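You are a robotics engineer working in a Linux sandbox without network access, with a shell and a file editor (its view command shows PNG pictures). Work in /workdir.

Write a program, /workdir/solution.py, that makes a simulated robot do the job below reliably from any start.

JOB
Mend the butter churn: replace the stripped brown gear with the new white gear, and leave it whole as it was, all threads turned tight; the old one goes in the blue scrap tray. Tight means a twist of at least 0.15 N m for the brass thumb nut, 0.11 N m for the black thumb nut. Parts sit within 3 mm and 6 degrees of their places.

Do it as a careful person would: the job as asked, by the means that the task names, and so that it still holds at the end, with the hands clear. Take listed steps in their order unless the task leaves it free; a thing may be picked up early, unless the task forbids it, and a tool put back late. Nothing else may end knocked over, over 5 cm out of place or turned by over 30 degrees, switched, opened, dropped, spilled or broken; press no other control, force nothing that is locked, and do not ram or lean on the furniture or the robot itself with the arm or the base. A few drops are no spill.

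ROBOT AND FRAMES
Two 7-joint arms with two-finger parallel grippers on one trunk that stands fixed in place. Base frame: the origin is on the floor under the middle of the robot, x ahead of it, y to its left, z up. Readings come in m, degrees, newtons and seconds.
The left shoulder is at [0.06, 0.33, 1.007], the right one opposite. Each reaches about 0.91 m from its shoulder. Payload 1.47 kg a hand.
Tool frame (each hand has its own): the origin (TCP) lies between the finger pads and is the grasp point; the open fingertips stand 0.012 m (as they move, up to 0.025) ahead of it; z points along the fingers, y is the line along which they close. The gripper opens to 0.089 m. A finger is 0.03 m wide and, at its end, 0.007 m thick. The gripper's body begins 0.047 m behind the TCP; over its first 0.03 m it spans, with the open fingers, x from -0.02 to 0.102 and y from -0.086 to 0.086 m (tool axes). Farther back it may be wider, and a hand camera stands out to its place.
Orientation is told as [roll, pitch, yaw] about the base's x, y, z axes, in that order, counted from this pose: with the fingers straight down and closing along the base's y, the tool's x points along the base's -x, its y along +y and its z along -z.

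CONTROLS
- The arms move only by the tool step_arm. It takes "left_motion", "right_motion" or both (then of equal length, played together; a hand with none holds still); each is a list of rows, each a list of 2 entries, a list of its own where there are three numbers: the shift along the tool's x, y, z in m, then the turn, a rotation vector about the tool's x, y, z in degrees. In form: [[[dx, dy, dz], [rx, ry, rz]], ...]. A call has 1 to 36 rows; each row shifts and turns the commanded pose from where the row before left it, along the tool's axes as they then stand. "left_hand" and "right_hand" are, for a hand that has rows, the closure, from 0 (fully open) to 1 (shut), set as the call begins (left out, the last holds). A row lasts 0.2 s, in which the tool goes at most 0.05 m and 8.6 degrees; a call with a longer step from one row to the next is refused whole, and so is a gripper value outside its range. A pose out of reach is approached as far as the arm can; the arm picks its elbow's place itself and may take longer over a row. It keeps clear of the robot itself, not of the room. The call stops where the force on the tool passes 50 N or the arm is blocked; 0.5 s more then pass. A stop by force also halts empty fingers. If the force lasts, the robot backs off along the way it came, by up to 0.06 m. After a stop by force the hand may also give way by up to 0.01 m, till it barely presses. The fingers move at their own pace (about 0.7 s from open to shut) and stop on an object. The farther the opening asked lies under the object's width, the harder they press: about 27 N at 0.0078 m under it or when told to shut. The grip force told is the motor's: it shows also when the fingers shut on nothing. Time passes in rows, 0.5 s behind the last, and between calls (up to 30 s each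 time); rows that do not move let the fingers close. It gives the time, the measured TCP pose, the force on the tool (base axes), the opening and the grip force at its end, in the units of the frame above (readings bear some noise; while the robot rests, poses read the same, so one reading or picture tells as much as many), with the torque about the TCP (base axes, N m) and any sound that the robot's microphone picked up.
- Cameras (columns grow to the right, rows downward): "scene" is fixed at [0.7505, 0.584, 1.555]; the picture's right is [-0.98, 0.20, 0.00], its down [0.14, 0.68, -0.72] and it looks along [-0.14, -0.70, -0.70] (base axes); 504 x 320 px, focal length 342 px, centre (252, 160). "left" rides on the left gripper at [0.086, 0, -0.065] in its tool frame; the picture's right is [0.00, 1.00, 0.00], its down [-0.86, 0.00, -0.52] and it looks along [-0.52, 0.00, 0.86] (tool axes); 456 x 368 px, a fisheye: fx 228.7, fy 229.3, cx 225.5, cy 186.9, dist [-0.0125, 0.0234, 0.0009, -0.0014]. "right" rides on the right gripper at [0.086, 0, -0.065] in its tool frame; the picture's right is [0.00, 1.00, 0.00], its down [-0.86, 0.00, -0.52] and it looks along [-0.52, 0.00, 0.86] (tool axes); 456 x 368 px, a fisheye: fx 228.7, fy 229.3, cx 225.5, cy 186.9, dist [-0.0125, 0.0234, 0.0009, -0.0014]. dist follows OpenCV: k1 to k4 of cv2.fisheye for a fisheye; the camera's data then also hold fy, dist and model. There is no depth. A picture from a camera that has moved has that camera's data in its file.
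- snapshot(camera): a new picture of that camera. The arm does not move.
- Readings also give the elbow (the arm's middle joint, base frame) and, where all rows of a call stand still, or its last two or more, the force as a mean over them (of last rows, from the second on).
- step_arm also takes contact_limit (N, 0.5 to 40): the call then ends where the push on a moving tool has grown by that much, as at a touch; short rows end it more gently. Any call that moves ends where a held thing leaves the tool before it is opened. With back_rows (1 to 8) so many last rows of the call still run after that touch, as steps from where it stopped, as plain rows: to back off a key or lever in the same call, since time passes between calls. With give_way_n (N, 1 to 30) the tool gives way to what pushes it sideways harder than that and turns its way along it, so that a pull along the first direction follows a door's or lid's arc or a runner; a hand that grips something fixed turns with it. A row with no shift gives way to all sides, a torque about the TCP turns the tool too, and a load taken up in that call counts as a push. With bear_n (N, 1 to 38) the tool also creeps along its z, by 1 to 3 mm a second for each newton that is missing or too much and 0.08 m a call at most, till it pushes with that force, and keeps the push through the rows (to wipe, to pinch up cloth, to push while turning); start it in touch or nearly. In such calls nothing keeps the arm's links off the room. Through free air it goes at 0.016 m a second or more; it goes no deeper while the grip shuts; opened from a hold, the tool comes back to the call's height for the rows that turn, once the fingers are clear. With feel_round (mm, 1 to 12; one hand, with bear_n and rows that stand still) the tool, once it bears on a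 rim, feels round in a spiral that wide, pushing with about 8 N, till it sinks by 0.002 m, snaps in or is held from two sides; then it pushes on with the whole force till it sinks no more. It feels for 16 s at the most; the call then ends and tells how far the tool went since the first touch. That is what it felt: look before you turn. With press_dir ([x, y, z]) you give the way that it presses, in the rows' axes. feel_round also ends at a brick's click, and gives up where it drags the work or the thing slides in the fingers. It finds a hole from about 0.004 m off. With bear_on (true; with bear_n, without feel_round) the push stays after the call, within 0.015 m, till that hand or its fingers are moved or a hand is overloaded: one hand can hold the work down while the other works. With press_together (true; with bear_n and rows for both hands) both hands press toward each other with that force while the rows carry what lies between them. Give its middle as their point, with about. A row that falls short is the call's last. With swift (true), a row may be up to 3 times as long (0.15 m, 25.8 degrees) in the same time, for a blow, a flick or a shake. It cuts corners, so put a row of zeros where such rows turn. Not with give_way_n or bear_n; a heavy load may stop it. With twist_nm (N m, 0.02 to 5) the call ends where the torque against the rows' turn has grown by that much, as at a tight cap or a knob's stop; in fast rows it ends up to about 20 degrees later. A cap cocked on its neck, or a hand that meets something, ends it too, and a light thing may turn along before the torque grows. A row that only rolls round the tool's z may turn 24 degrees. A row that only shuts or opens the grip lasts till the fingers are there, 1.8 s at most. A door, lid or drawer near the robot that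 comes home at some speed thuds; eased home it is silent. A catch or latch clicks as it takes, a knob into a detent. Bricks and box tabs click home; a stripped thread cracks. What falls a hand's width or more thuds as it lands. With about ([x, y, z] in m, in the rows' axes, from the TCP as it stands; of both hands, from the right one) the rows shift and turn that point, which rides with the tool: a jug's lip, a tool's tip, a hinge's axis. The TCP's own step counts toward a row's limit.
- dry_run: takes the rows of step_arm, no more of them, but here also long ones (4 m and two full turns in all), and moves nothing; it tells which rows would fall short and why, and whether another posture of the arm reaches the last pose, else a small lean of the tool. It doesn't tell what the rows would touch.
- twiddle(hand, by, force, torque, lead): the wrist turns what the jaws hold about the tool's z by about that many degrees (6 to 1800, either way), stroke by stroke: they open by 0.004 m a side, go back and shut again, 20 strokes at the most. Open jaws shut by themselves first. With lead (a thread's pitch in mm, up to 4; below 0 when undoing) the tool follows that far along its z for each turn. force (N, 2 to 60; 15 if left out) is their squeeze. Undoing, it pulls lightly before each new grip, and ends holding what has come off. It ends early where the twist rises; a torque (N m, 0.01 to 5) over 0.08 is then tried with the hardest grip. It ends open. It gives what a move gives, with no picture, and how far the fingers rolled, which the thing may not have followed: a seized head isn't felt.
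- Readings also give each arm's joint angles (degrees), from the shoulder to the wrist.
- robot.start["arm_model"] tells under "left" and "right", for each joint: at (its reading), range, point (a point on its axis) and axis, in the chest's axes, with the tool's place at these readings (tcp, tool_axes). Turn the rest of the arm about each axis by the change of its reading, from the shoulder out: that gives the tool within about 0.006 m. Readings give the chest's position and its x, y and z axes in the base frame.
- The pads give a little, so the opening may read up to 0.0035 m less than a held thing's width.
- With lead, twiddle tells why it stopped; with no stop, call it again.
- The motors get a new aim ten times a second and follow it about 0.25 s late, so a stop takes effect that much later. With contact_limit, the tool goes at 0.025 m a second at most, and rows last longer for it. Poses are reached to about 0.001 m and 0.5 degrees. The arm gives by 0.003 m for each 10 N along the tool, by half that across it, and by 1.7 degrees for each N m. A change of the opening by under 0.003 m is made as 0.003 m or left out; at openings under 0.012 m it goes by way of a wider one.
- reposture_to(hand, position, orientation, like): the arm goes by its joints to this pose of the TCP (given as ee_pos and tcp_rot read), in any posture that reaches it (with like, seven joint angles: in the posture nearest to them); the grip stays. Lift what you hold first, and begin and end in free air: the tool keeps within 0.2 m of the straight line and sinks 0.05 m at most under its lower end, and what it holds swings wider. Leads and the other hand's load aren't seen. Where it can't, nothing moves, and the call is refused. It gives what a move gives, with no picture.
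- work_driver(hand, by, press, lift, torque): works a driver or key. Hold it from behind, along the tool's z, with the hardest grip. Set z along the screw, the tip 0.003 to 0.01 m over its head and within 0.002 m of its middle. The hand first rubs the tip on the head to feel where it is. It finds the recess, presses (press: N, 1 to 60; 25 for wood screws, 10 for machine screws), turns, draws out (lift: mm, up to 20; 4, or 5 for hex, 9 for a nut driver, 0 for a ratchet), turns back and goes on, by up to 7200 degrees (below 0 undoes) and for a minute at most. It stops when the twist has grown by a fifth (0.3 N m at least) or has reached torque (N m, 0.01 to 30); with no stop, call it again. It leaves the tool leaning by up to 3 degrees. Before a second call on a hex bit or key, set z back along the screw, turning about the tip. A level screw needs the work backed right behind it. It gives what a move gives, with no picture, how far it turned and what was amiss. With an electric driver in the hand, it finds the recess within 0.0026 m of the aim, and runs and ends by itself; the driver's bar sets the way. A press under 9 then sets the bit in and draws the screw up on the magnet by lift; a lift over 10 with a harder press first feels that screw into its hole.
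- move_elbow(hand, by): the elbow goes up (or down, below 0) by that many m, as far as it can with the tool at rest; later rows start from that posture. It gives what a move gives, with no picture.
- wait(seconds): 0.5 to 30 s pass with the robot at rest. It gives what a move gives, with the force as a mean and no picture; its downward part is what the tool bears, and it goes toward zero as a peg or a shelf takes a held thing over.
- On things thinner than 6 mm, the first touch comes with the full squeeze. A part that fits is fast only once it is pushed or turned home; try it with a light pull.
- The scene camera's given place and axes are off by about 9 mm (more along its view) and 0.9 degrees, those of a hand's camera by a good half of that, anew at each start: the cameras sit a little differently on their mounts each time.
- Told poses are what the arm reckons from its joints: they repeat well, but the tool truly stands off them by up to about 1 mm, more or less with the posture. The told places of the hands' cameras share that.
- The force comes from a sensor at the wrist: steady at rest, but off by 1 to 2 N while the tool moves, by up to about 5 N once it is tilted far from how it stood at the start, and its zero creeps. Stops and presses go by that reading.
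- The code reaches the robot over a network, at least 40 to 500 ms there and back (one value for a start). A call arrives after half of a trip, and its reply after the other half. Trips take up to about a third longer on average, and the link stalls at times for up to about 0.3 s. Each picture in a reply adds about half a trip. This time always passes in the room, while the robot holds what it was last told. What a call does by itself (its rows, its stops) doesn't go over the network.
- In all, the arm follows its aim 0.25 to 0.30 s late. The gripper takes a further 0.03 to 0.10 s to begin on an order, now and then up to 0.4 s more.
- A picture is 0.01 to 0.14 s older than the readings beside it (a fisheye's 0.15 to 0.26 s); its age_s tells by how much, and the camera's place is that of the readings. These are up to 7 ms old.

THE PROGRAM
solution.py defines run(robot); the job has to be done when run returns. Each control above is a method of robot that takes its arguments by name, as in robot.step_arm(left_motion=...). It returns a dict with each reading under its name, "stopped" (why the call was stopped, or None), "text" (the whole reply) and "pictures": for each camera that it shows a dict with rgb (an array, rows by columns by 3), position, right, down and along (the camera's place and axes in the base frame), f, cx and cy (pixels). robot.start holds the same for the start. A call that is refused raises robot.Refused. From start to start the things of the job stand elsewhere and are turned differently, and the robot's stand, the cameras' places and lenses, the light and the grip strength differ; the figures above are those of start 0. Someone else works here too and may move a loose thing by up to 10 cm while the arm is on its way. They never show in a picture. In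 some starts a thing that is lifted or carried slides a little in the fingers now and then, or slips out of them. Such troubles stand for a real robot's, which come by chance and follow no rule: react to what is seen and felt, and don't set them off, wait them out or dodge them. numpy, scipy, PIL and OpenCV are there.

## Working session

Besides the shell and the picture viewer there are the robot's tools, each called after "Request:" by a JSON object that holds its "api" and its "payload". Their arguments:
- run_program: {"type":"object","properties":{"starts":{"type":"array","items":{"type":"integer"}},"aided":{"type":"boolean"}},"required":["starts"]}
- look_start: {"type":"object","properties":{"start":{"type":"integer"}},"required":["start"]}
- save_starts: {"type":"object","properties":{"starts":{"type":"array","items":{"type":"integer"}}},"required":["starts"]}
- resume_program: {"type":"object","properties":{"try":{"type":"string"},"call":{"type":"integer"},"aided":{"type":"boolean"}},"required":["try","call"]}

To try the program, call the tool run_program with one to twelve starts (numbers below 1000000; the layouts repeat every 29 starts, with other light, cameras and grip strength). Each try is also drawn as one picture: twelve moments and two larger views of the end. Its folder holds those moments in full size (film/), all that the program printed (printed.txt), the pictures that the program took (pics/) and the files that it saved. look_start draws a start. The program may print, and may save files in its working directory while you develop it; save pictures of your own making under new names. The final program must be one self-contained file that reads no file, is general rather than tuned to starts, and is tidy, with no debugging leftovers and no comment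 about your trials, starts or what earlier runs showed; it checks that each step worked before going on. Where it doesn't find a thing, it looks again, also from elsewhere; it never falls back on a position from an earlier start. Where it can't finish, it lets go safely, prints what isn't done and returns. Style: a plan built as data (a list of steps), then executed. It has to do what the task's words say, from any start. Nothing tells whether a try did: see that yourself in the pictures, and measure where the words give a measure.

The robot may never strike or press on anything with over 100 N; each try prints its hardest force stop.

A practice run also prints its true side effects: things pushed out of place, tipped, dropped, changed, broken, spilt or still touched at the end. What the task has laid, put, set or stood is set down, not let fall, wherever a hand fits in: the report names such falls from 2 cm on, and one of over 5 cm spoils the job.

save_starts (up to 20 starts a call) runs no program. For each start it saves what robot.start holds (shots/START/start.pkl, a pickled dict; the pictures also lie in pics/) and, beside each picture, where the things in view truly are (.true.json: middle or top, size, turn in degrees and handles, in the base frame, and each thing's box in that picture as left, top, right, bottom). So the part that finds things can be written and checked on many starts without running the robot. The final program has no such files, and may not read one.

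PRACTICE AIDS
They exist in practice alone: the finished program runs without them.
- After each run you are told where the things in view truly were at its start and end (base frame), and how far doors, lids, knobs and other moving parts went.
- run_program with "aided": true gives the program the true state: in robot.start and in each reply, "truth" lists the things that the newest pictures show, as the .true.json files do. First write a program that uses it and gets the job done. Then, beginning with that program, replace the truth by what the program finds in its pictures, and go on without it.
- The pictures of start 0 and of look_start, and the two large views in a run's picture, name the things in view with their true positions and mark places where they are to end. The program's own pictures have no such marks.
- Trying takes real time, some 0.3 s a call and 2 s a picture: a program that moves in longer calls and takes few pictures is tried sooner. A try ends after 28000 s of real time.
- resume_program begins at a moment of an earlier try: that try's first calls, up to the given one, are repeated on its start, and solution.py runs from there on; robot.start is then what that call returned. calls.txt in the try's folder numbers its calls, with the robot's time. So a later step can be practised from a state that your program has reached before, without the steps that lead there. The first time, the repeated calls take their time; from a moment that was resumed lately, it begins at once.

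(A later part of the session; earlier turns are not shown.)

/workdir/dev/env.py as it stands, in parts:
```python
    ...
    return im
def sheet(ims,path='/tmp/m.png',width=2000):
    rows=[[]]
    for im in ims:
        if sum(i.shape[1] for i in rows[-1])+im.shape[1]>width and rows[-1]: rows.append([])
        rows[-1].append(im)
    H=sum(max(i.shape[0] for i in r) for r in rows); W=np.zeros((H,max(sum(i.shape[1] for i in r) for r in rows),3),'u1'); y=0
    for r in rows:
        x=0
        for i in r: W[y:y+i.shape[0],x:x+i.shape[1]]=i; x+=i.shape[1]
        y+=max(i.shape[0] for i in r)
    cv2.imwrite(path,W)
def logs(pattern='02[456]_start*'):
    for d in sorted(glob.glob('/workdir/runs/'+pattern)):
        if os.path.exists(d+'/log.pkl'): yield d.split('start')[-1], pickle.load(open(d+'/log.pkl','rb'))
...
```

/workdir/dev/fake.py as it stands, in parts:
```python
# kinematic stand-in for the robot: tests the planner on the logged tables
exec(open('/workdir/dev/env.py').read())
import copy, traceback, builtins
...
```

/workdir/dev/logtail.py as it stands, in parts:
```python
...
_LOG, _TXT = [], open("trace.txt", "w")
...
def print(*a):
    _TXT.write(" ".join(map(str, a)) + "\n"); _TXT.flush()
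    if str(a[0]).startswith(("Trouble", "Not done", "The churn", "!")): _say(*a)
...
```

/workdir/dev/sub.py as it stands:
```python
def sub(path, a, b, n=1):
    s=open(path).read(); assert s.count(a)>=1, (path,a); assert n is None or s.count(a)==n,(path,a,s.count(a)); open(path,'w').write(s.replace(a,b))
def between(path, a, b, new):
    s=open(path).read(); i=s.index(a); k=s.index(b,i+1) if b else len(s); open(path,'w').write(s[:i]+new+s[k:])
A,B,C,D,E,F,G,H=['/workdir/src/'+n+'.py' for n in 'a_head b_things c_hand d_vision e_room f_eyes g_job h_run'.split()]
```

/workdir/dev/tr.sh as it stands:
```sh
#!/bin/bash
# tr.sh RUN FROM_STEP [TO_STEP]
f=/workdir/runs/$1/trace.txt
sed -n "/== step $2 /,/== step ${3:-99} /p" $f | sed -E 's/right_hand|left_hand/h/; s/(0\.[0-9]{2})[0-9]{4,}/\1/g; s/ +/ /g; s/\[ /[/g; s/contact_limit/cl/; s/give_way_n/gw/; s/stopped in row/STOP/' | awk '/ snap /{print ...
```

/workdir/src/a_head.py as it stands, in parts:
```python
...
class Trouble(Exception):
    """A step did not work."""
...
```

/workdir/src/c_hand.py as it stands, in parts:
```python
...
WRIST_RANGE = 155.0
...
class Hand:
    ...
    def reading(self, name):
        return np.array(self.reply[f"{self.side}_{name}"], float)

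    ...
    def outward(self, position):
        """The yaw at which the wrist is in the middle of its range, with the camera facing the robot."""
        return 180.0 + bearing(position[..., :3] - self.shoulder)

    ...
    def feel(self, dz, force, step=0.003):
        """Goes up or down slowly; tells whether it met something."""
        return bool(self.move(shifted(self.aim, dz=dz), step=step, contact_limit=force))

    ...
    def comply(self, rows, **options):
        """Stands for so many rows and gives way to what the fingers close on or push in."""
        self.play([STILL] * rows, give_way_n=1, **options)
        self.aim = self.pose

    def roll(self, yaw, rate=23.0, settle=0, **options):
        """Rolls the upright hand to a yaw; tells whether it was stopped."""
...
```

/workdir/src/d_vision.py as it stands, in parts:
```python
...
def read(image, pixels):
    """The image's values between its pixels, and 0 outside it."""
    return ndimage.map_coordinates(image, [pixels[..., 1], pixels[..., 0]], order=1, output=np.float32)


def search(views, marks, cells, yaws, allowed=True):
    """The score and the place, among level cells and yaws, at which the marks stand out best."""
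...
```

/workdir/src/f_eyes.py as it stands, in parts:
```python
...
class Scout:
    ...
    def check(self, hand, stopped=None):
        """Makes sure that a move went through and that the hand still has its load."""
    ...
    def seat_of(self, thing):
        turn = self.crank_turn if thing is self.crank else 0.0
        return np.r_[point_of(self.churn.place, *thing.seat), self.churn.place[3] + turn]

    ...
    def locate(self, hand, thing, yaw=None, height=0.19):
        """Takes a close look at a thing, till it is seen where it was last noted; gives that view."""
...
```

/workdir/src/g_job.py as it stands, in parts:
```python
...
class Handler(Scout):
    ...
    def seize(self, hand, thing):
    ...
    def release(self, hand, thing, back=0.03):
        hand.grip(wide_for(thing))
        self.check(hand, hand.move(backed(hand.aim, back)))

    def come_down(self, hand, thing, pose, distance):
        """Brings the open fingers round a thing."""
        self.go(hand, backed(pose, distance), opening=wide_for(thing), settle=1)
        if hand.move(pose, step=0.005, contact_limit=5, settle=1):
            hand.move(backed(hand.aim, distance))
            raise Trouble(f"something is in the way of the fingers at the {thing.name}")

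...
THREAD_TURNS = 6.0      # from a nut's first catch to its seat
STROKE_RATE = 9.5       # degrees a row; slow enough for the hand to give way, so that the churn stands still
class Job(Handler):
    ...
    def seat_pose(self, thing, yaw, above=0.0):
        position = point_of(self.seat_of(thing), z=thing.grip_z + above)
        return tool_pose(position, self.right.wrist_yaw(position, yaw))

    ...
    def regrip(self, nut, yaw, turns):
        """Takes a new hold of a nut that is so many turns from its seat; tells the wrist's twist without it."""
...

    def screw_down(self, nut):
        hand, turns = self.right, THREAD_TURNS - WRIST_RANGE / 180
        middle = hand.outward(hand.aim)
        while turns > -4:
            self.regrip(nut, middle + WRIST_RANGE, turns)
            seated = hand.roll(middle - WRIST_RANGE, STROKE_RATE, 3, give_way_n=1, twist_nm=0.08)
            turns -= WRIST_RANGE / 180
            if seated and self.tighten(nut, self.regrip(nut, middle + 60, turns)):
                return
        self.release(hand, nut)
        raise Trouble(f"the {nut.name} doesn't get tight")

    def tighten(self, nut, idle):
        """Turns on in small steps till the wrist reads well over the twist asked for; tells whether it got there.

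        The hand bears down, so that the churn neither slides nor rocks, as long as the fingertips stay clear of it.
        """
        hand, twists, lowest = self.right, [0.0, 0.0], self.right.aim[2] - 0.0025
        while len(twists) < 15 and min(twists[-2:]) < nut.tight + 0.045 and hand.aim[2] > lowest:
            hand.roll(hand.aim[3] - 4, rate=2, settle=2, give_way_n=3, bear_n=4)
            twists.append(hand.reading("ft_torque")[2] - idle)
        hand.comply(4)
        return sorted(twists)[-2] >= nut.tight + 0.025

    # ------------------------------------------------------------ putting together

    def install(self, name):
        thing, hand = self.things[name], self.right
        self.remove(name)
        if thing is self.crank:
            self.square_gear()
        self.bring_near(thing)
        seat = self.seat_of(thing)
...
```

Request:
{"api": "run_program", "payload": {"starts": [1000,1001,1002,1003,1004,1005,1006,1007,1008,1009,1010,1011]}}

```text
start 1000: the program ran to its end; ended at 1054 s after 459 calls; force stops 0; side effects: none; picture: runs/054_start1000/film.png
truly, at the start (base frame, m): butter churn middle [0.693, -0.165, 0.855], turned -134.0 degrees; new white gear middle [0.59, -0.391, 0.77], turned -30.0 degrees; gear cover middle [0.665, -0.194, 0.917], turned -134.0 degrees; churn crank middle [0.626, -0.234, 0.963], turned -134.0 degrees; brass thumb nut middle [0.692, -0.166, 0.929], turned -134.0 degrees; black thumb nut middle [0.648, -0.212, 0.969], turned -134.0 degrees; stripped brown gear middle [0.648, -0.212, 0.93], turned -134.0 degrees; churn scrap top [0.629, 0.104, 0.744], turned -122.0 degrees
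truly, at the end (base frame, m): butter churn middle [0.692, -0.166, 0.855], turned -135.0 degrees; new white gear middle [0.647, -0.212, 0.93], turned -48.0 degrees; gear cover middle [0.664, -0.194, 0.917], turned -135.0 degrees; churn crank middle [0.624, -0.233, 0.963], turned -138.0 degrees; brass thumb nut middle [0.691, -0.167, 0.929], turned -162.0 degrees; black thumb nut middle [0.647, -0.212, 0.969], turned 143.0 degrees; stripped brown gear middle [0.63, 0.105, 0.774], turned -107.0 degrees; churn scrap top [0.629, 0.104, 0.744], turned -122.0 degrees
The churn is mended.

start 1001: the program ran to its end; ended at 1010 s after 417 calls; force stops 0; side effects: none; picture: runs/054_start1001/film.png
truly, at the start (base frame, m): butter churn middle [0.644, -0.141, 0.855], turned -76.0 degrees; new white gear middle [0.671, 0.094, 0.77], turned -156.0 degrees; gear cover middle [0.654, -0.179, 0.917], turned -76.0 degrees; churn crank middle [0.668, -0.234, 0.963], turned -76.0 degrees; brass thumb nut middle [0.645, -0.142, 0.929], turned -76.0 degrees; black thumb nut middle [0.66, -0.203, 0.969], turned -76.0 degrees; stripped brown gear middle [0.66, -0.203, 0.93], turned -76.0 degrees; churn scrap top [0.646, 0.209, 0.744], turned -79.0 degrees
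truly, at the end (base frame, m): butter churn middle [0.645, -0.139, 0.855], turned -76.0 degrees; new white gear middle [0.661, -0.201, 0.93], turned -165.0 degrees; gear cover middle [0.655, -0.177, 0.917], turned -76.0 degrees; churn crank middle [0.669, -0.232, 0.963], turned -75.0 degrees; brass thumb nut middle [0.645, -0.14, 0.929], turned -176.0 degrees; black thumb nut middle [0.66, -0.202, 0.969], turned -58.0 degrees; stripped brown gear middle [0.645, 0.209, 0.774], turned -36.0 degrees; churn scrap top [0.646, 0.209, 0.744], turned -79.0 degrees
The churn is mended.

start 1002: the program ran to its end; ended at 1019 s after 408 calls; force stops 0; side effects: none; picture: runs/054_start1002/film.png
truly, at the start (base frame, m): butter churn middle [0.689, -0.119, 0.855], turned -102.0 degrees; new white gear middle [0.748, -0.271, 0.77], turned 83.0 degrees; gear cover middle [0.681, -0.157, 0.917], turned -102.0 degrees; churn crank middle [0.669, -0.213, 0.963], turned -102.0 degrees; brass thumb nut middle [0.689, -0.12, 0.929], turned -102.0 degrees; black thumb nut middle [0.676, -0.182, 0.969], turned -102.0 degrees; stripped brown gear middle [0.676, -0.182, 0.93], turned -102.0 degrees; churn scrap top [0.625, 0.078, 0.744], turned -58.0 degrees
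truly, at the end (base frame, m): butter churn middle [0.692, -0.115, 0.855], turned -106.0 degrees; new white gear middle [0.675, -0.177, 0.93], turned 76.0 degrees; gear cover middle [0.682, -0.152, 0.917], turned -106.0 degrees; churn crank middle [0.668, -0.207, 0.963], turned -104.0 degrees; stripped brown gear middle [0.625, 0.079, 0.774], turned -75.0 degrees; churn scrap top [0.625, 0.078, 0.744], turned -58.0 degrees
The churn is mended.

start 1003: the program ran to its end; ended at 1109 s after 451 calls; force stops 0; side effects: none; picture: runs/054_start1003/film.png
truly, at the start (base frame, m): butter churn middle [0.724, -0.166, 0.855], turned -103.0 degrees; new white gear middle [0.853, -0.109, 0.77], turned 47.0 degrees; gear cover middle [0.715, -0.205, 0.917], turned -103.0 degrees; churn crank middle [0.703, -0.26, 0.963], turned -103.0 degrees; brass thumb nut middle [0.723, -0.167, 0.929], turned -103.0 degrees; black thumb nut middle [0.71, -0.229, 0.969], turned -103.0 degrees; stripped brown gear middle [0.71, -0.229, 0.93], turned -103.0 degrees; churn scrap top [0.717, 0.314, 0.744], turned -105.0 degrees
truly, at the end (base frame, m): butter churn middle [0.724, -0.166, 0.855], turned -101.0 degrees; gear cover middle [0.717, -0.204, 0.917], turned -101.0 degrees; churn crank middle [0.705, -0.26, 0.963], turned -103.0 degrees; brass thumb nut middle [0.723, -0.167, 0.929], turned -15.0 degrees; black thumb nut middle [0.711, -0.229, 0.969], turned -164.0 degrees; stripped brown gear middle [0.718, 0.314, 0.774], turned 60.0 degrees; churn scrap top [0.717, 0.314, 0.744], turned -105.0 degrees
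Trouble at 'put the brown gear in the tray': the left hand has missed the brown gear
The churn is mended.

start 1004: the program ran to its end; ended at 1053 s after 412 calls; force stops 0; side effects: none; picture: runs/054_start1004/film.png
truly, at the start (base frame, m): butter churn middle [0.692, -0.2, 0.855], turned -83.0 degrees; new white gear middle [0.665, -0.011, 0.77], turned 115.0 degrees; gear cover middle [0.697, -0.239, 0.917], turned -83.0 degrees; churn crank middle [0.704, -0.295, 0.963], turned -83.0 degrees; brass thumb nut middle [0.692, -0.202, 0.929], turned -83.0 degrees; black thumb nut middle [0.7, -0.264, 0.969], turned -83.0 degrees; stripped brown gear middle [0.7, -0.264, 0.93], turned -83.0 degrees; churn scrap top [0.638, 0.26, 0.744], turned -108.0 degrees
truly, at the end (base frame, m): butter churn middle [0.693, -0.199, 0.855], turned -84.0 degrees; gear cover middle [0.698, -0.237, 0.917], turned -84.0 degrees; churn crank middle [0.705, -0.294, 0.963], turned -84.0 degrees; brass thumb nut middle [0.693, -0.2, 0.929], turned 7.0 degrees; black thumb nut middle [0.7, -0.263, 0.969], turned 14.0 degrees; stripped brown gear middle [0.638, 0.26, 0.774], turned -36.0 degrees; churn scrap top [0.638, 0.26, 0.744], turned -108.0 degrees
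The churn is mended.

start 1005: the program ran to its end; ended at 1047 s after 463 calls; force stops 0; side effects: none; picture: runs/054_start1005/film.png
truly, at the start (base frame, m): butter churn middle [0.682, -0.247, 0.855], turned -99.0 degrees; new white gear middle [0.808, 0.037, 0.77], turned 47.0 degrees; gear cover middle [0.676, -0.286, 0.917], turned -99.0 degrees; churn crank middle [0.667, -0.342, 0.963], turned -99.0 degrees; brass thumb nut middle [0.682, -0.249, 0.929], turned -99.0 degrees; black thumb nut middle [0.672, -0.311, 0.969], turned -99.0 degrees; stripped brown gear middle [0.672, -0.311, 0.93], turned -99.0 degrees; churn scrap top [0.652, 0.158, 0.744], turned -79.0 degrees
truly, at the end (base frame, m): butter churn middle [0.683, -0.247, 0.855], turned -100.0 degrees; new white gear middle [0.673, -0.31, 0.93], turned -10.0 degrees; gear cover middle [0.677, -0.285, 0.917], turned -99.0 degrees; churn crank middle [0.667, -0.341, 0.964], turned -100.0 degrees; brass thumb nut middle [0.683, -0.248, 0.929], turned -75.0 degrees; black thumb nut middle [0.672, -0.31, 0.969], turned 2.0 degrees; stripped brown gear middle [0.651, 0.158, 0.774], turned -56.0 degrees; churn scrap top [0.652, 0.158, 0.744], turned -79.0 degrees
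Trouble at 'fit the white gear': the left hand has missed the white gear
The churn is mended.

start 1006: the program ran to its end; ended at 1075 s after 438 calls; force stops 0; side effects: none; picture: runs/054_start1006/film.png
truly, at the start (base frame, m): butter churn middle [0.69, -0.098, 0.855], turned -87.0 degrees; new white gear middle [0.776, 0.141, 0.77], turned 130.0 degrees; gear cover middle [0.692, -0.137, 0.917], turned -87.0 degrees; churn crank middle [0.694, -0.193, 0.963], turned -87.0 degrees; brass thumb nut middle [0.69, -0.099, 0.929], turned -87.0 degrees; black thumb nut middle [0.693, -0.162, 0.969], turned -87.0 degrees; stripped brown gear middle [0.693, -0.162, 0.93], turned -87.0 degrees; churn scrap top [0.696, 0.36, 0.744], turned -75.0 degrees
truly, at the end (base frame, m): butter churn middle [0.691, -0.1, 0.855], turned -89.0 degrees; new white gear middle [0.693, -0.165, 0.93], turned 178.0 degrees; gear cover middle [0.692, -0.141, 0.917], turned -89.0 degrees; stripped brown gear middle [0.697, 0.36, 0.774], turned -161.0 degrees; churn scrap top [0.696, 0.36, 0.744], turned -75.0 degrees
truly, parts that move: wheelie bin lid turns from 0 (shut) to 110 (open) degrees: -0 at the start, -0 to -0 on the way, -0 at the end
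The churn is mended.

start 1007: the program ran to its end; ended at 1093 s after 443 calls; force stops 0; side effects: none; picture: runs/054_start1007/film.png
truly, at the start (base frame, m): butter churn middle [0.67, -0.144, 0.855], turned -60.0 degrees; new white gear middle [0.666, -0.328, 0.77], turned -135.0 degrees; gear cover middle [0.69, -0.178, 0.917], turned -60.0 degrees; churn crank middle [0.718, -0.227, 0.963], turned -60.0 degrees; brass thumb nut middle [0.67, -0.146, 0.929], turned -60.0 degrees; black thumb nut middle [0.702, -0.2, 0.969], turned -60.0 degrees; stripped brown gear middle [0.702, -0.2, 0.93], turned -60.0 degrees; churn scrap top [0.677, 0.158, 0.744], turned -93.0 degrees
truly, at the end (base frame, m): butter churn middle [0.669, -0.143, 0.855], turned -59.0 degrees; new white gear middle [0.703, -0.198, 0.93], turned -151.0 degrees; gear cover middle [0.69, -0.178, 0.917], turned -59.0 degrees; churn crank middle [0.719, -0.226, 0.963], turned -61.0 degrees; brass thumb nut middle [0.67, -0.145, 0.929], turned 153.0 degrees; black thumb nut middle [0.703, -0.199, 0.969], turned -149.0 degrees; stripped brown gear middle [0.677, 0.158, 0.774], turned -19.0 degrees; churn scrap top [0.677, 0.158, 0.744], turned -93.0 degrees
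Trouble at 'take off the cover': the cover has slipped out of the right hand
Trouble at 'fit the cover': the cover has slipped out of the right hand
The churn is mended.

start 1008: the program ran to its end; ended at 1003 s after 416 calls; force stops 0; side effects: none; picture: runs/054_start1008/film.png
truly, at the start (base frame, m): butter churn middle [0.679, -0.031, 0.855], turned -113.0 degrees; new white gear middle [0.737, -0.224, 0.77], turned -172.0 degrees; gear cover middle [0.664, -0.068, 0.917], turned -113.0 degrees; churn crank middle [0.641, -0.119, 0.963], turned -113.0 degrees; brass thumb nut middle [0.679, -0.033, 0.929], turned -113.0 degrees; black thumb nut middle [0.654, -0.091, 0.969], turned -113.0 degrees; stripped brown gear middle [0.654, -0.091, 0.93], turned -113.0 degrees; churn scrap top [0.606, 0.219, 0.744], turned -111.0 degrees; blue scrap tray middle [0.606, 0.219, 0.751], turned -111.0 degrees
truly, at the end (base frame, m): butter churn middle [0.678, -0.028, 0.855], turned -115.0 degrees; new white gear middle [0.651, -0.087, 0.93], turned 151.0 degrees; gear cover middle [0.661, -0.064, 0.917], turned -116.0 degrees; churn crank middle [0.636, -0.114, 0.963], turned -119.0 degrees; brass thumb nut middle [0.678, -0.03, 0.929], turned -139.0 degrees; black thumb nut middle [0.651, -0.087, 0.969], turned -171.0 degrees; stripped brown gear middle [0.607, 0.218, 0.774], turned -153.0 degrees; churn scrap top [0.606, 0.219, 0.744], turned -111.0 degrees; blue scrap tray middle [0.606, 0.219, 0.751], turned -111.0 degrees
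The churn is mended.

start 1009: the program ran to its end; ended at 1029 s after 423 calls; force stops 0; side effects: none; picture: runs/054_start1009/film.png
truly, at the start (base frame, m): butter churn middle [0.632, -0.097, 0.855], turned -61.0 degrees; new white gear middle [0.803, -0.01, 0.77], turned -124.0 degrees; gear cover middle [0.651, -0.131, 0.917], turned -61.0 degrees; churn crank middle [0.679, -0.181, 0.963], turned -61.0 degrees; brass thumb nut middle [0.633, -0.098, 0.929], turned -61.0 degrees; black thumb nut middle [0.664, -0.153, 0.969], turned -61.0 degrees; stripped brown gear middle [0.664, -0.153, 0.93], turned -61.0 degrees; churn scrap top [0.739, 0.267, 0.744], turned -123.0 degrees
truly, at the end (base frame, m): butter churn middle [0.631, -0.096, 0.855], turned -60.0 degrees; new white gear middle [0.663, -0.152, 0.93], turned -154.0 degrees; gear cover middle [0.649, -0.131, 0.917], turned -60.0 degrees; churn crank middle [0.677, -0.18, 0.963], turned -64.0 degrees; brass thumb nut middle [0.631, -0.098, 0.929], turned -152.0 degrees; black thumb nut middle [0.662, -0.153, 0.969], turned 38.0 degrees; stripped brown gear middle [0.74, 0.266, 0.774], turned 28.0 degrees; churn scrap top [0.739, 0.267, 0.744], turned -123.0 degrees
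The churn is mended.

start 1010: the program ran to its end; ended at 997 s after 423 calls; force stops 0; side effects: none; picture: runs/054_start1010/film.png
truly, at the start (base frame, m): butter churn middle [0.675, -0.023, 0.855], turned -110.0 degrees; new white gear middle [0.848, 0.102, 0.77], turned 49.0 degrees; gear cover middle [0.662, -0.06, 0.917], turned -110.0 degrees; churn crank middle [0.643, -0.113, 0.963], turned -110.0 degrees; brass thumb nut middle [0.675, -0.024, 0.929], turned -110.0 degrees; black thumb nut middle [0.653, -0.083, 0.969], turned -110.0 degrees; stripped brown gear middle [0.653, -0.083, 0.93], turned -110.0 degrees; churn scrap top [0.662, 0.238, 0.744], turned -57.0 degrees
truly, at the end (base frame, m): butter churn middle [0.676, -0.026, 0.855], turned -111.0 degrees; new white gear middle [0.653, -0.086, 0.93], turned -23.0 degrees; gear cover middle [0.662, -0.062, 0.917], turned -112.0 degrees; churn crank middle [0.641, -0.115, 0.963], turned -113.0 degrees; brass thumb nut middle [0.675, -0.027, 0.929], turned -92.0 degrees; black thumb nut middle [0.652, -0.086, 0.969], turned 170.0 degrees; stripped brown gear middle [0.662, 0.239, 0.774], turned 141.0 degrees; churn scrap top [0.662, 0.238, 0.744], turned -57.0 degrees
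The churn is mended.

start 1011: the program ran to its end; ended at 1125 s after 437 calls; force stops 0; side effects: none; picture: runs/054_start1011/film.png
truly, at the start (base frame, m): butter churn middle [0.629, -0.139, 0.855], turned -95.0 degrees; new white gear middle [0.743, 0.023, 0.77], turned -8.0 degrees; gear cover middle [0.626, -0.179, 0.917], turned -95.0 degrees; churn crank middle [0.621, -0.235, 0.963], turned -95.0 degrees; brass thumb nut middle [0.629, -0.141, 0.929], turned -95.0 degrees; black thumb nut middle [0.624, -0.204, 0.969], turned -95.0 degrees; stripped brown gear middle [0.624, -0.204, 0.93], turned -95.0 degrees; churn scrap top [0.779, 0.281, 0.744], turned -106.0 degrees
truly, at the end (base frame, m): butter churn middle [0.63, -0.138, 0.855], turned -95.0 degrees; new white gear middle [0.625, -0.202, 0.93], turned -5.0 degrees; gear cover middle [0.627, -0.177, 0.917], turned -95.0 degrees; churn crank middle [0.623, -0.234, 0.963], turned -95.0 degrees; brass thumb nut middle [0.63, -0.14, 0.929], turned 132.0 degrees; black thumb nut middle [0.624, -0.202, 0.969], turned 179.0 degrees; stripped brown gear middle [0.779, 0.281, 0.774], turned 2.0 degrees; churn scrap top [0.779, 0.281, 0.744], turned -106.0 degrees
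truly, parts that move: wheelie bin lid turns from 0 (shut) to 110 (open) degrees: -0 at the start, -0 to -0 on the way, -0 at the end
Trouble at 'fit the white gear': the white gear has slipped out of the right hand
The churn is mended.
```

```bash
cd /workdir && cat > dev/check.py <<'E'
import glob,re,sys,numpy as np
for f in sorted(glob.glob(f'/workdir/runs/{sys.argv[1]}*/trace.txt')):
    T=[];out=[];step=0;feel={}
    for l in open(f):
        if l.startswith('== step'): step=int(l.split()[2])
        if 'tighten>roll' in l: T.append(float(re.search(r' T\[([^\]]*)\]',l).group(1).split()[2]))
        if l.startswith('   tighten'):
            idle=float(re.search(r"'idle', (?:np.float64\()?(-?[\d.]+)",l).group(1)); t=np.sort(np.array(T)-idle)
            out.append(f"{l.split(chr(39))[1][:5]} {t[-2]:.2f}/{t[-1]:.2f} n{len(t)}{'' if 'True' in l else ' NO'}"); T=[]
        if l.startswith('   feel_top') and step>7: feel[l.split("'")[1]]=re.search(r"(-?[\d.]+)\)*\s*$",l).group(1)
    print(f.split('/')[-2],' | '.join(out),' above:',*feel.values())
E
python3 dev/check.py 054; ls runs/054_start1002/film runs/054_start1002/pics | head -30; python3 - <<'E'
exec(open('/workdir/dev/env.py').read())
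ims=[]
for s,d in logs('054_start*'):
    e=d['log'][-1]; im=np.ascontiguousarray(e['pic']['rgb'][:,:,::-1]); cv2.putText(im,s,(5,20),0,0.7,(0,255,0),2); ims.append(im)
sheet(ims,'/tmp/m.png',1850)
E
```

```text
054_start1000 brass 0.17/0.20 n13 NO | brass 0.20/0.20 n7 | black 0.19/0.19 n5  above: 0.0 0.3 0.3 -0.6 0.4
054_start1001 brass 0.19/0.22 n13 | black 0.16/0.17 n4  above: -0.2 -0.1 -0.1 -1.1 0.1
054_start1002 brass 0.18/0.18 n13 | black 0.18/0.19 n4  above: -0.2 -0.1 -0.1 -1.2 -0.3
054_start1003 brass 0.20/0.21 n13 | black 0.16/0.16 n4  above: 0.0 -0.1 0.1 -1.0 -0.1
054_start1004 brass 0.19/0.21 n13 | black 0.30/0.31 n7  above: -0.1 0.1 -0.1 -0.9 0.1
054_start1005 brass 0.17/0.18 n13 NO | brass 0.20/0.20 n13 | black 0.19/0.25 n6  above: 0.0 0.2 -0.3 -1.1 0.1
054_start1006 brass 0.19/0.20 n13 | black 0.24/0.26 n7  above: 0.4 0.3 0.5 -0.7 0.5
054_start1007 brass 0.22/0.22 n13 | black 0.18/0.24 n5  above: 0.0 -0.2 0.0 -0.9 -0.1
054_start1008 brass 0.18/0.19 n13 | black 0.16/0.18 n2  above: -0.1 0.0 0.0 -1.0 0.0
054_start1009 brass 0.20/0.22 n13 | black 0.19/0.19 n5  above: 0.1 0.2 -0.1 -0.7 0.3
054_start1010 brass 0.21/0.21 n10 | black 0.18/0.19 n5  above: -0.1 -0.3 -0.2 -1.3 -0.3
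054_start1011 brass 0.18/0.19 n13 | black 0.16/0.17 n3  above: -0.1 -0.1 -0.1 -1.1 0.0
runs/054_start1002/film:
00_0s.png
01_45s.png
02_87s.png
03_122s.png
04_177s.png
05_246s.png
06_344s.png
07_480s.png
08_664s.png
09_777s.png
10_913s.png
11_1019s.png

runs/054_start1002/pics:
000_left.json
000_left.png
000_right.json
000_right.png
000_scene.json
000_scene.png
005_right.json
005_right.png
008_right.json
008_right.png
010_right.json
010_right.png
013_right.json
013_right.png
015_right.json
```

View /tmp/m.png

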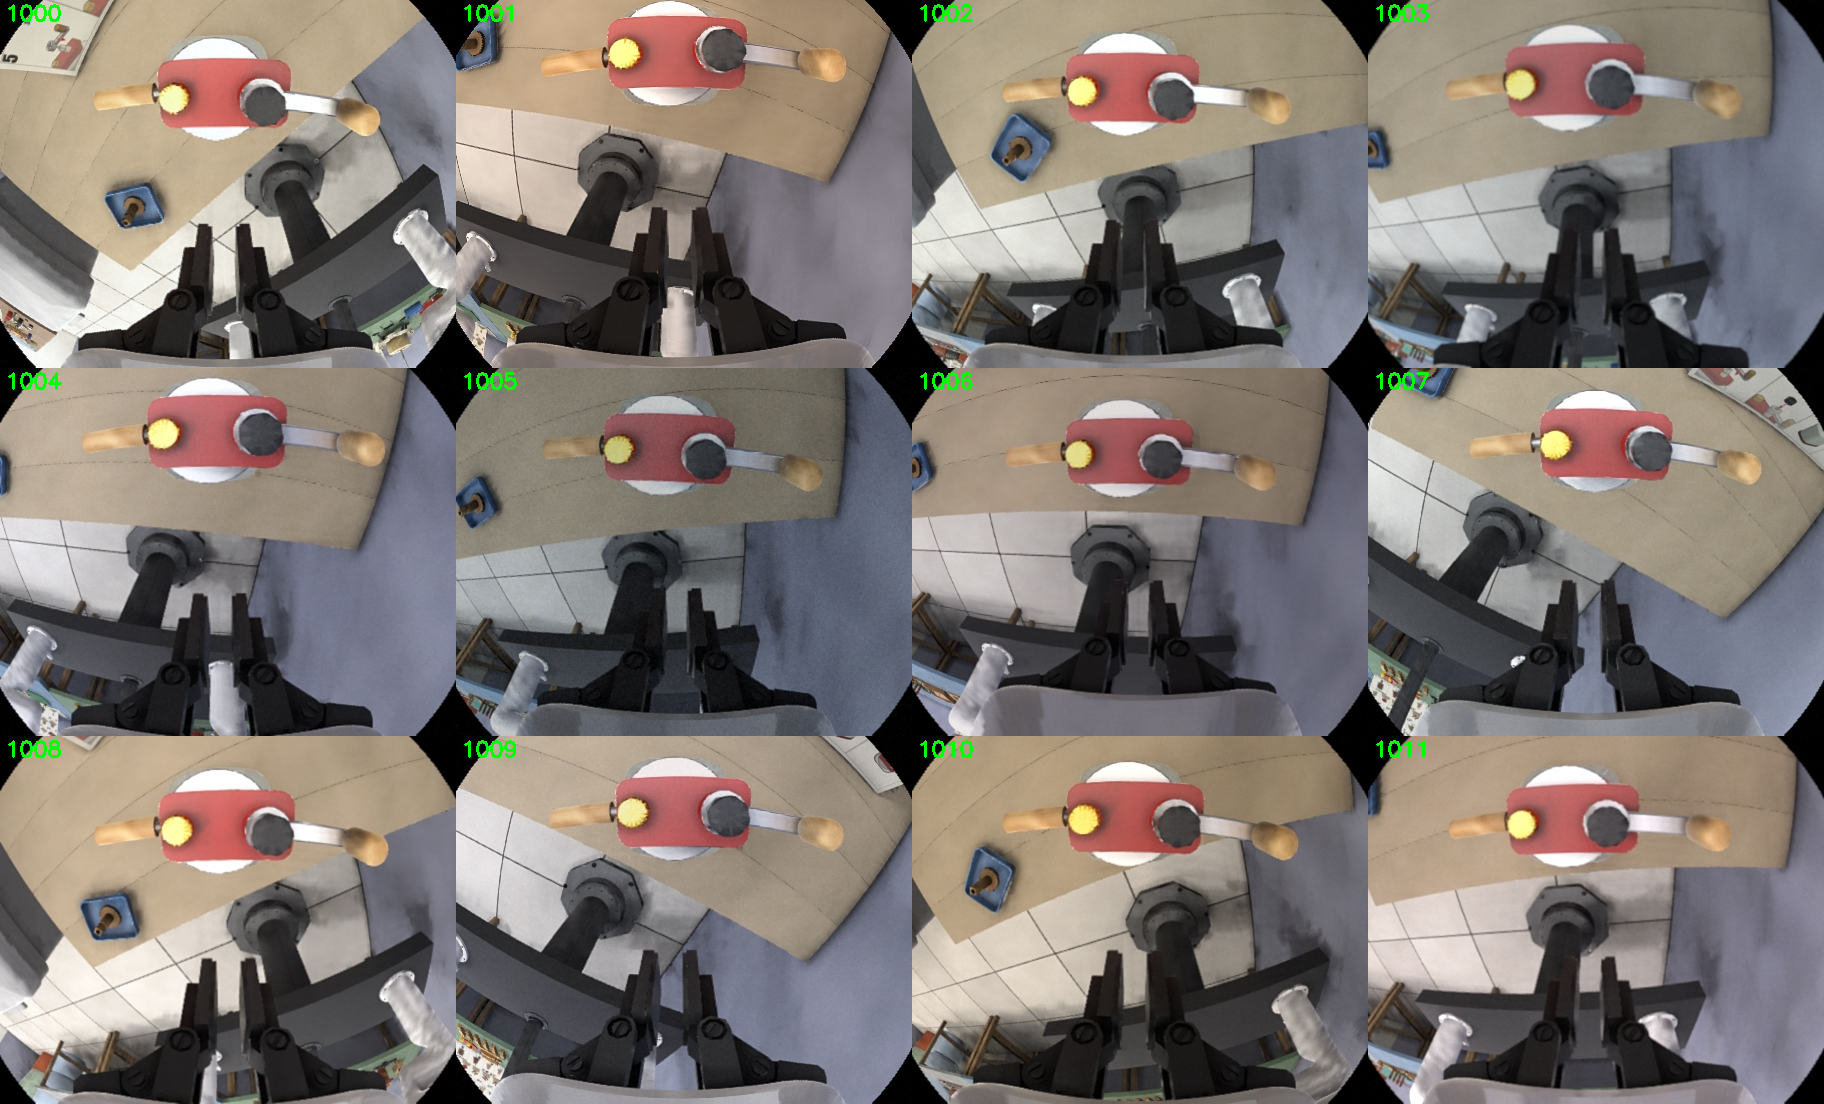

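```bash
cd /workdir && python3 - <<'E'
import glob,re,numpy as np
np.set_printoptions(precision=2,suppress=True,linewidth=200)
for f in sorted(glob.glob('/workdir/runs/054*/trace.txt')):
    T=[]
    for l in open(f):
        if 'tighten>roll' in l: T.append([float(re.search(r' T\[([^\]]*)\]',l).group(1).split()[2]),float(re.search(r' p\[([^\]]*)\]',l).group(1).split()[2]),float(re.search(r' r\[([^\]]*)\]',l).group(1).split()[2])])
        if l.startswith('   tighten'):
            idle=float(re.search(r"'idle', (?:np.float64\()?(-?[\d.]+)",l).group(1)); T=np.array(T)
            print(f[-14:-10],l.split("'")[1][:5],idle,' '.join('%d'%round(100*t) for t in T[:,0]-idle),'| dz %.1f'%(1000*(T[-1,1]-T[0,1])),'turn %.0f'%((T[0,2]-T[-1,2])%360)); T=[]
E
W=100 bash dev/tr.sh 054_start1002 11 12 | tail -32 | cut -c1-190
```

```text
1000 brass 0.0 9 8 10 9 17 15 5 20 16 16 9 7 7 | dz -1.8 turn 46
1000 brass 0.0 8 10 9 3 18 20 20 | dz -0.8 turn 23
1000 black 0.01 12 16 14 19 19 | dz -0.1 turn 15
1001 brass -0.01 14 11 19 19 14 8 14 8 14 12 18 -2 22 | dz -1.4 turn 46
1001 black -0.01 11 13 16 17 | dz -0.2 turn 12
1002 brass -0.02 5 9 10 9 17 18 18 18 18 13 12 5 5 | dz -2.5 turn 47
1002 black -0.02 14 14 19 18 | dz -0.1 turn 11
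1003 brass 0.01 9 16 13 18 21 18 17 20 15 13 8 7 6 | dz -1.2 turn 46
1003 black 0.01 12 11 16 16 | dz -0.2 turn 12
1004 brass 0.01 11 10 10 10 7 19 15 -1 19 14 21 14 7 | dz -1.8 turn 46
1004 black 0.01 10 11 14 15 5 31 30 | dz -0.2 turn 22
1005 brass -0.05 14 10 12 7 11 10 11 14 5 18 17 16 11 | dz -1.5 turn 46
1005 brass -0.05 17 13 15 10 11 6 9 7 20 19 20 1 16 | dz -2.2 turn 46
1005 black -0.06 15 15 18 15 19 25 | dz -0.3 turn 20
1006 brass -0.01 10 10 15 19 16 20 18 17 15 11 11 11 17 | dz -1.4 turn 46
1006 black -0.01 12 8 15 16 15 26 24 | dz -0.3 turn 23
1007 brass 0.0 21 18 16 13 10 12 7 18 22 18 17 22 13 | dz -1.8 turn 46
1007 black -0.01 12 13 15 18 24 | dz 0.0 turn 15
1008 brass 0.01 9 13 19 17 18 13 12 11 10 11 9 17 18 | dz -1.3 turn 46
1008 black 0.0 16 18 | dz 0.0 turn 4
1009 brass -0.01 8 11 11 17 19 20 2 22 12 13 11 5 6 | dz -1.4 turn 46
1009 black -0.01 10 12 15 19 19 | dz 0.0 turn 15
1010 brass 0.0 14 20 14 17 9 10 9 9 21 21 | dz -1.3 turn 35
1010 black -0.01 12 15 14 19 18 | dz -0.2 turn 15
1011 brass -0.01 8 14 15 19 18 0 15 14 17 9 5 7 5 | dz -1.8 turn 46
1011 black 0.0 13 16 17 | dz 0.0 turn 8
== step 11 restore_churn ()
== step 12 install ('brass nut',)
```

```bash
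cd /workdir && python3 - <<'E'
import glob,re,numpy as np
R=[]
for f in sorted(glob.glob('/workdir/runs/0[345]*/trace.txt')):
    step=None;mx=[]
    for l in open(f):
        if l.startswith('== step'): step=l
        if l.startswith('twists') and 'brass' in step:
            t=np.sort(np.array(l.split('[')[1].strip(']\n').split(),float)); mx.append('%d/%d'%(round(100*t[-2]),round(100*t[-1])))
    if mx: R.append(f.split('start')[1][:-10]+':'+','.join(mx))
print(' '.join(R))
E
for s in 1003 1005 1007 1011; do echo == $s; grep -B7 -A22 "^Trouble" runs/054_start$s/trace.txt | grep -E "Trouble|note|lie_of|== step|search" | cut -c1-150; done
```

```text
66:20/24 67:23/24 68:22/23 69:20/22 70:24/25 71:20/24 72:20/24 74:22/23 75:20/22 73:23/27 76:21/24 77:27/27 78:20/23 79:21/22 80:21/21 81:20/24 82:25/25 83:23/26 84:21/23 85:24/25 86:24/24 84:20/21 120:20/20 122:22/23 124:24/24 126:20/20 133:21/23 136:18/20 139:17/21,23/24 131:22/23 146:21/21 148:18/19 150:19/22 152:17/20,21/21 157:23/24 164:20/25 166:18/23 169:22/22 170:21/21 172:21/23 173:21/22
== 1003
   note brown gear [0.6127 0.1115 0.7396 0.    ]
Trouble at 'put the brown gear in the tray': the left hand has missed the brown gear
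== step 7 scrap ('brown gear',)
   search 0.99 [ 0.7185  0.3148  0.7396 75.    ]
   note tray [ 0.7183  0.3144  0.7396 74.1218]
   search 0.0 [ 0.5707 -0.0245  0.7396  0.    ]
   search 0.88 [0.695  0.085  0.7396 0.    ]
   note brown gear [0.695  0.085  0.7396 0.    ]
== 1005
   note white gear [0.8066 0.0369 0.7406 0.    ]
Trouble at 'fit the white gear': the left hand has missed the white gear
== step 8 install ('white gear',)
   search 0.93 [0.7466 0.0269 0.7406 0.    ]
   note white gear [0.7467 0.0281 0.7406 0.    ]
   search 0.97 [0.7467 0.0281 0.7406 0.    ]
   note white gear [0.7473 0.0273 0.7406 0.    ]
== 1007
Trouble at 'take off the cover': the cover has slipped out of the right hand
#169 snap 12 retrieve>lie_of>locate>snap
   search 0.22 [  0.6418  -0.2127   0.7404 172.5   ]
   search 0.79 [  0.82    -0.38     0.7404 300.    ]
   note cover [  0.82    -0.38     0.7404 300.    ]
#175 snap 15 retrieve>lie_of>locate>snap
   search 0.94 [  0.818   -0.378    0.7404 300.    ]
   note cover [  0.8189  -0.3784   0.7404 302.4928]
   lie_of (None, array([  0.8189,  -0.3784,   0.7404, 302.4928]))
Trouble at 'fit the cover': the cover has slipped out of the right hand
#242 snap 27 retrieve>lie_of>locate>snap
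   search 0.43 [  0.5397  -0.3912   0.7404 195.    ]
   note cover [  0.5394  -0.3977   0.7404 181.5864]
#244 snap 28 retrieve>lie_of>locate>snap
   search 0.93 [  0.5394  -0.3937   0.7404 180.    ]
   note cover [  0.5394  -0.3937   0.7404 181.8864]
   lie_of (None, array([  0.5394,  -0.3937,   0.7404, 181.8864]))
   search 0.93 [ 0.6263 -0.4619  0.7404  0.    ]
   note black nut [ 0.6255 -0.4607  0.7404  0.    ]
== step 10 install ('cover',)
== 1011
Trouble at 'fit the white gear': the white gear has slipped out of the right hand
#210 snap 20 retrieve>lie_of>locate>snap
   search 0.97 [0.6178 0.0629 0.7409 0.    ]
   note white gear [0.6184 0.0635 0.7409 0.    ]
   search 0.97 [0.6184 0.0635 0.7409 0.    ]
   lie_of (None, array([0.6184, 0.0635, 0.7409, 0.    ]))
== step 8 install ('white gear',)
   search 0.79 [  0.6272  -0.1713   0.7409 265.4989]
   note churn [  0.6272  -0.1713   0.7409 265.5188]
   search 0.97 [0.6184 0.0635 0.7409 0.    ]
   note white gear [0.618  0.0633 0.7409 0.    ]
```

```bash
cd /workdir && python3 - <<'E'
exec(open('dev/sub.py').read())
between(G,'    def screw_down(self, nut):','    # ------------------------------------------------------------ putting together','''    def screw_down(self, nut):
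        hand, turns, spare = self.right, THREAD_TURNS - WRIST_RANGE / 180, 0.025
        middle = hand.outward(hand.aim)
        while turns > -4:
            self.regrip(nut, middle + WRIST_RANGE, turns)
            seated = hand.roll(middle - WRIST_RANGE, STROKE_RATE, 3, give_way_n=1, twist_nm=0.08)
            turns -= WRIST_RANGE / 180
            if seated:
                if self.tighten(nut, self.regrip(nut, middle + 60, turns)) >= nut.tight + spare:
                    return
                spare = max(spare - 0.01, 0.005)        # a weak grip slips soon over the twist asked for
        self.release(hand, nut)
        raise Trouble(f"the {nut.name} doesn't get tight")

    def tighten(self, nut, idle):
        """Turns on in small steps till the twist is well over that asked for; tells what the wrist read twice.

        The hand bears down, so that the churn neither slides nor rocks, as long as the fingertips stay clear of it.
        """
        hand, twists, lowest = self.right, [0.0, 0.0], self.right.aim[2] - 0.0025
        while len(twists) < 15 and min(twists[-2:]) < nut.tight + 0.045 and hand.aim[2] > lowest:
            hand.roll(hand.aim[3] - 4, rate=2, settle=2, give_way_n=3, bear_n=4)
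            twists.append(hand.reading("ft_torque")[2] - idle)
        hand.comply(4)
        return sorted(twists)[-2]

''')
s=open('dev/check.py').read().replace("""{'' if 'True' in l else ' NO'}""","")
open('dev/check.py','w').write(s)
E
sed -n '/def screw_down/,/def bring_near/p' src/g_job.py | tail -45; python3 dev/resume.py 054_start1002 16 16 && cat >> /tmp/res.py <<'E'
def _t(job):
    hand=job.right
    def yaws():
        job.locate(hand, job.churn)
        return [(t["name"][:5], t["yaw"]) for t in _LOG[-1]["truth"] if t["name"] in ("butter churn","brass thumb nut","black thumb nut")]
    print("! before", yaws())
    for name, goal, way in (("brass nut",0.155,-1),("black nut",0.12,-1),("brass nut",1,1),("black nut",1,1)):
        nut=job.things[name]; seat=job.seat_of(nut); mid=hand.outward(seat)
        job.come_down(hand, nut, job.seat_pose(nut, mid), 0.02); job.seize(hand, nut)
        job.regrip(nut, mid+90, 0); idle=job.regrip(nut, mid, 0); T=[0]
        while len(T)<40 and T[-1]<goal:
            hand.roll(hand.aim[3]+way*0.6, settle=2); T.append(round(-way*(hand.reading("ft_torque")[2]-idle),2))
        job.release(hand, nut)
        print("!", name, way, np.array(T), yaws())
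PLAN=[("test",_t)]
E
python3 dev/build.py src/*.py dev/logtail.py /tmp/res.py
```

```text
            if seated:
                if self.tighten(nut, self.regrip(nut, middle + 60, turns)) >= nut.tight + spare:
                    return
                spare = max(spare - 0.01, 0.005)        # a weak grip slips soon over the twist asked for
        self.release(hand, nut)
        raise Trouble(f"the {nut.name} doesn't get tight")

    def tighten(self, nut, idle):
        """Turns on in small steps till the twist is well over that asked for; tells what the wrist read twice.

        The hand bears down, so that the churn neither slides nor rocks, as long as the fingertips stay clear of it.
        """
        hand, twists, lowest = self.right, [0.0, 0.0], self.right.aim[2] - 0.0025
        while len(twists) < 15 and min(twists[-2:]) < nut.tight + 0.045 and hand.aim[2] > lowest:
            hand.roll(hand.aim[3] - 4, rate=2, settle=2, give_way_n=3, bear_n=4)
            twists.append(hand.reading("ft_torque")[2] - idle)
        hand.comply(4)
        return sorted(twists)[-2]

    # ------------------------------------------------------------ putting together

    def install(self, name):
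        thing, hand = self.things[name], self.right
        self.remove(name)
        if thing is self.crank:
            self.square_gear()
        self.bring_near(thing)
        seat = self.seat_of(thing)
        self.locate(hand, self.churn, hand.outward(seat) + 45.0 * bool(thing.pitch) if thing.round
                    else seat[3] + self.turns_for(thing)[0])
        self.pick(self.upright, thing)
        self.insert(thing)
        if thing.pitch:
            self.start_thread(thing)
            hand.give_up("churn")
            self.screw_down(thing)
        else:
            hand.comply(8, bear_n=6)
            hand.give_up("churn")
        self.note(self.churn, self.churn.place + np.r_[thing.place[:2] - self.seat_of(thing)[:2], 0.0, 0.0])
        self.release(hand, thing, min(thing.height, 0.025) + 0.014)
        if self.feel_top(thing) > 0.002:
            raise Trouble(f"the {thing.name} isn't down on its seat")

    def bring_near(self, thing):
resume at call 406
1803 lines
```

Request:
{"api": "resume_program", "payload": {"try": "054_start1002", "call": 406, "aided": true}}

```text
start 1002: the program ran to its end; ended at 1241 s after 150 calls; force stops 0; side effects: none; picture: runs/055_start1002/film.png
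truly, at the start (base frame, m): butter churn middle [0.689, -0.119, 0.855], turned -102.0 degrees; new white gear middle [0.748, -0.271, 0.77], turned 83.0 degrees; gear cover middle [0.681, -0.157, 0.917], turned -102.0 degrees; churn crank middle [0.669, -0.213, 0.963], turned -102.0 degrees; brass thumb nut middle [0.689, -0.12, 0.929], turned -102.0 degrees; black thumb nut middle [0.676, -0.182, 0.969], turned -102.0 degrees; stripped brown gear middle [0.676, -0.182, 0.93], turned -102.0 degrees; churn scrap top [0.625, 0.078, 0.744], turned -58.0 degrees
truly, at the end (base frame, m): butter churn middle [0.692, -0.114, 0.855], turned -105.0 degrees; new white gear middle [0.675, -0.176, 0.93], turned 77.0 degrees; gear cover middle [0.682, -0.152, 0.917], turned -105.0 degrees; churn crank middle [0.668, -0.206, 0.963], turned -103.0 degrees; brass thumb nut middle [0.692, -0.116, 0.93], turned -173.0 degrees; black thumb nut middle [0.675, -0.176, 0.969], turned -159.0 degrees; stripped brown gear middle [0.625, 0.079, 0.774], turned -75.0 degrees; churn scrap top [0.625, 0.078, 0.744], turned -58.0 degrees; blue scrap tray middle [0.625, 0.078, 0.751], turned -58.0 degrees
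! before [('butte', -106.0), ('brass', 163.0), ('black', 178.0)]
! brass nut -1 [0.   0.17] [('butte', -106.0), ('brass', 163.0), ('black', 178.0)]
! black nut -1 [0.   0.17] [('butte', -106.0), ('brass', 163.0), ('black', 177.0)]
! brass nut 1 [ 0.    0.14  0.18  0.17  0.2   0.17  0.24  0.15  0.23  0.14  0.21  0.17  0.14  0.12  0.14  0.16  0.1   0.1   0.08  0.07  0.11  0.08  0.05  0.11 -0.04  0.02  0.02  0.08  0.03  0.04  0.06  0.07  0.03  0.05  0.05  0.02
 -0.01  0.01  0.02 -0.  ] [('butte', -106.0), ('brass', -173.0), ('black', 178.0)]
! black nut 1 [0.   0.15 0.19 0.17 0.18 0.19 0.18 0.18 0.18 0.17 0.16 0.16 0.15 0.15 0.15 0.14 0.12 0.14 0.13 0.12 0.12 0.12 0.11 0.11 0.1  0.1  0.09 0.09 0.07 0.07 0.06 0.06 0.06 0.06 0.05 0.04 0.04 0.04 0.03 0.03] [('butte', -105.0), ('brass', -173.0), ('black', -159.0)]
The churn is mended.
```

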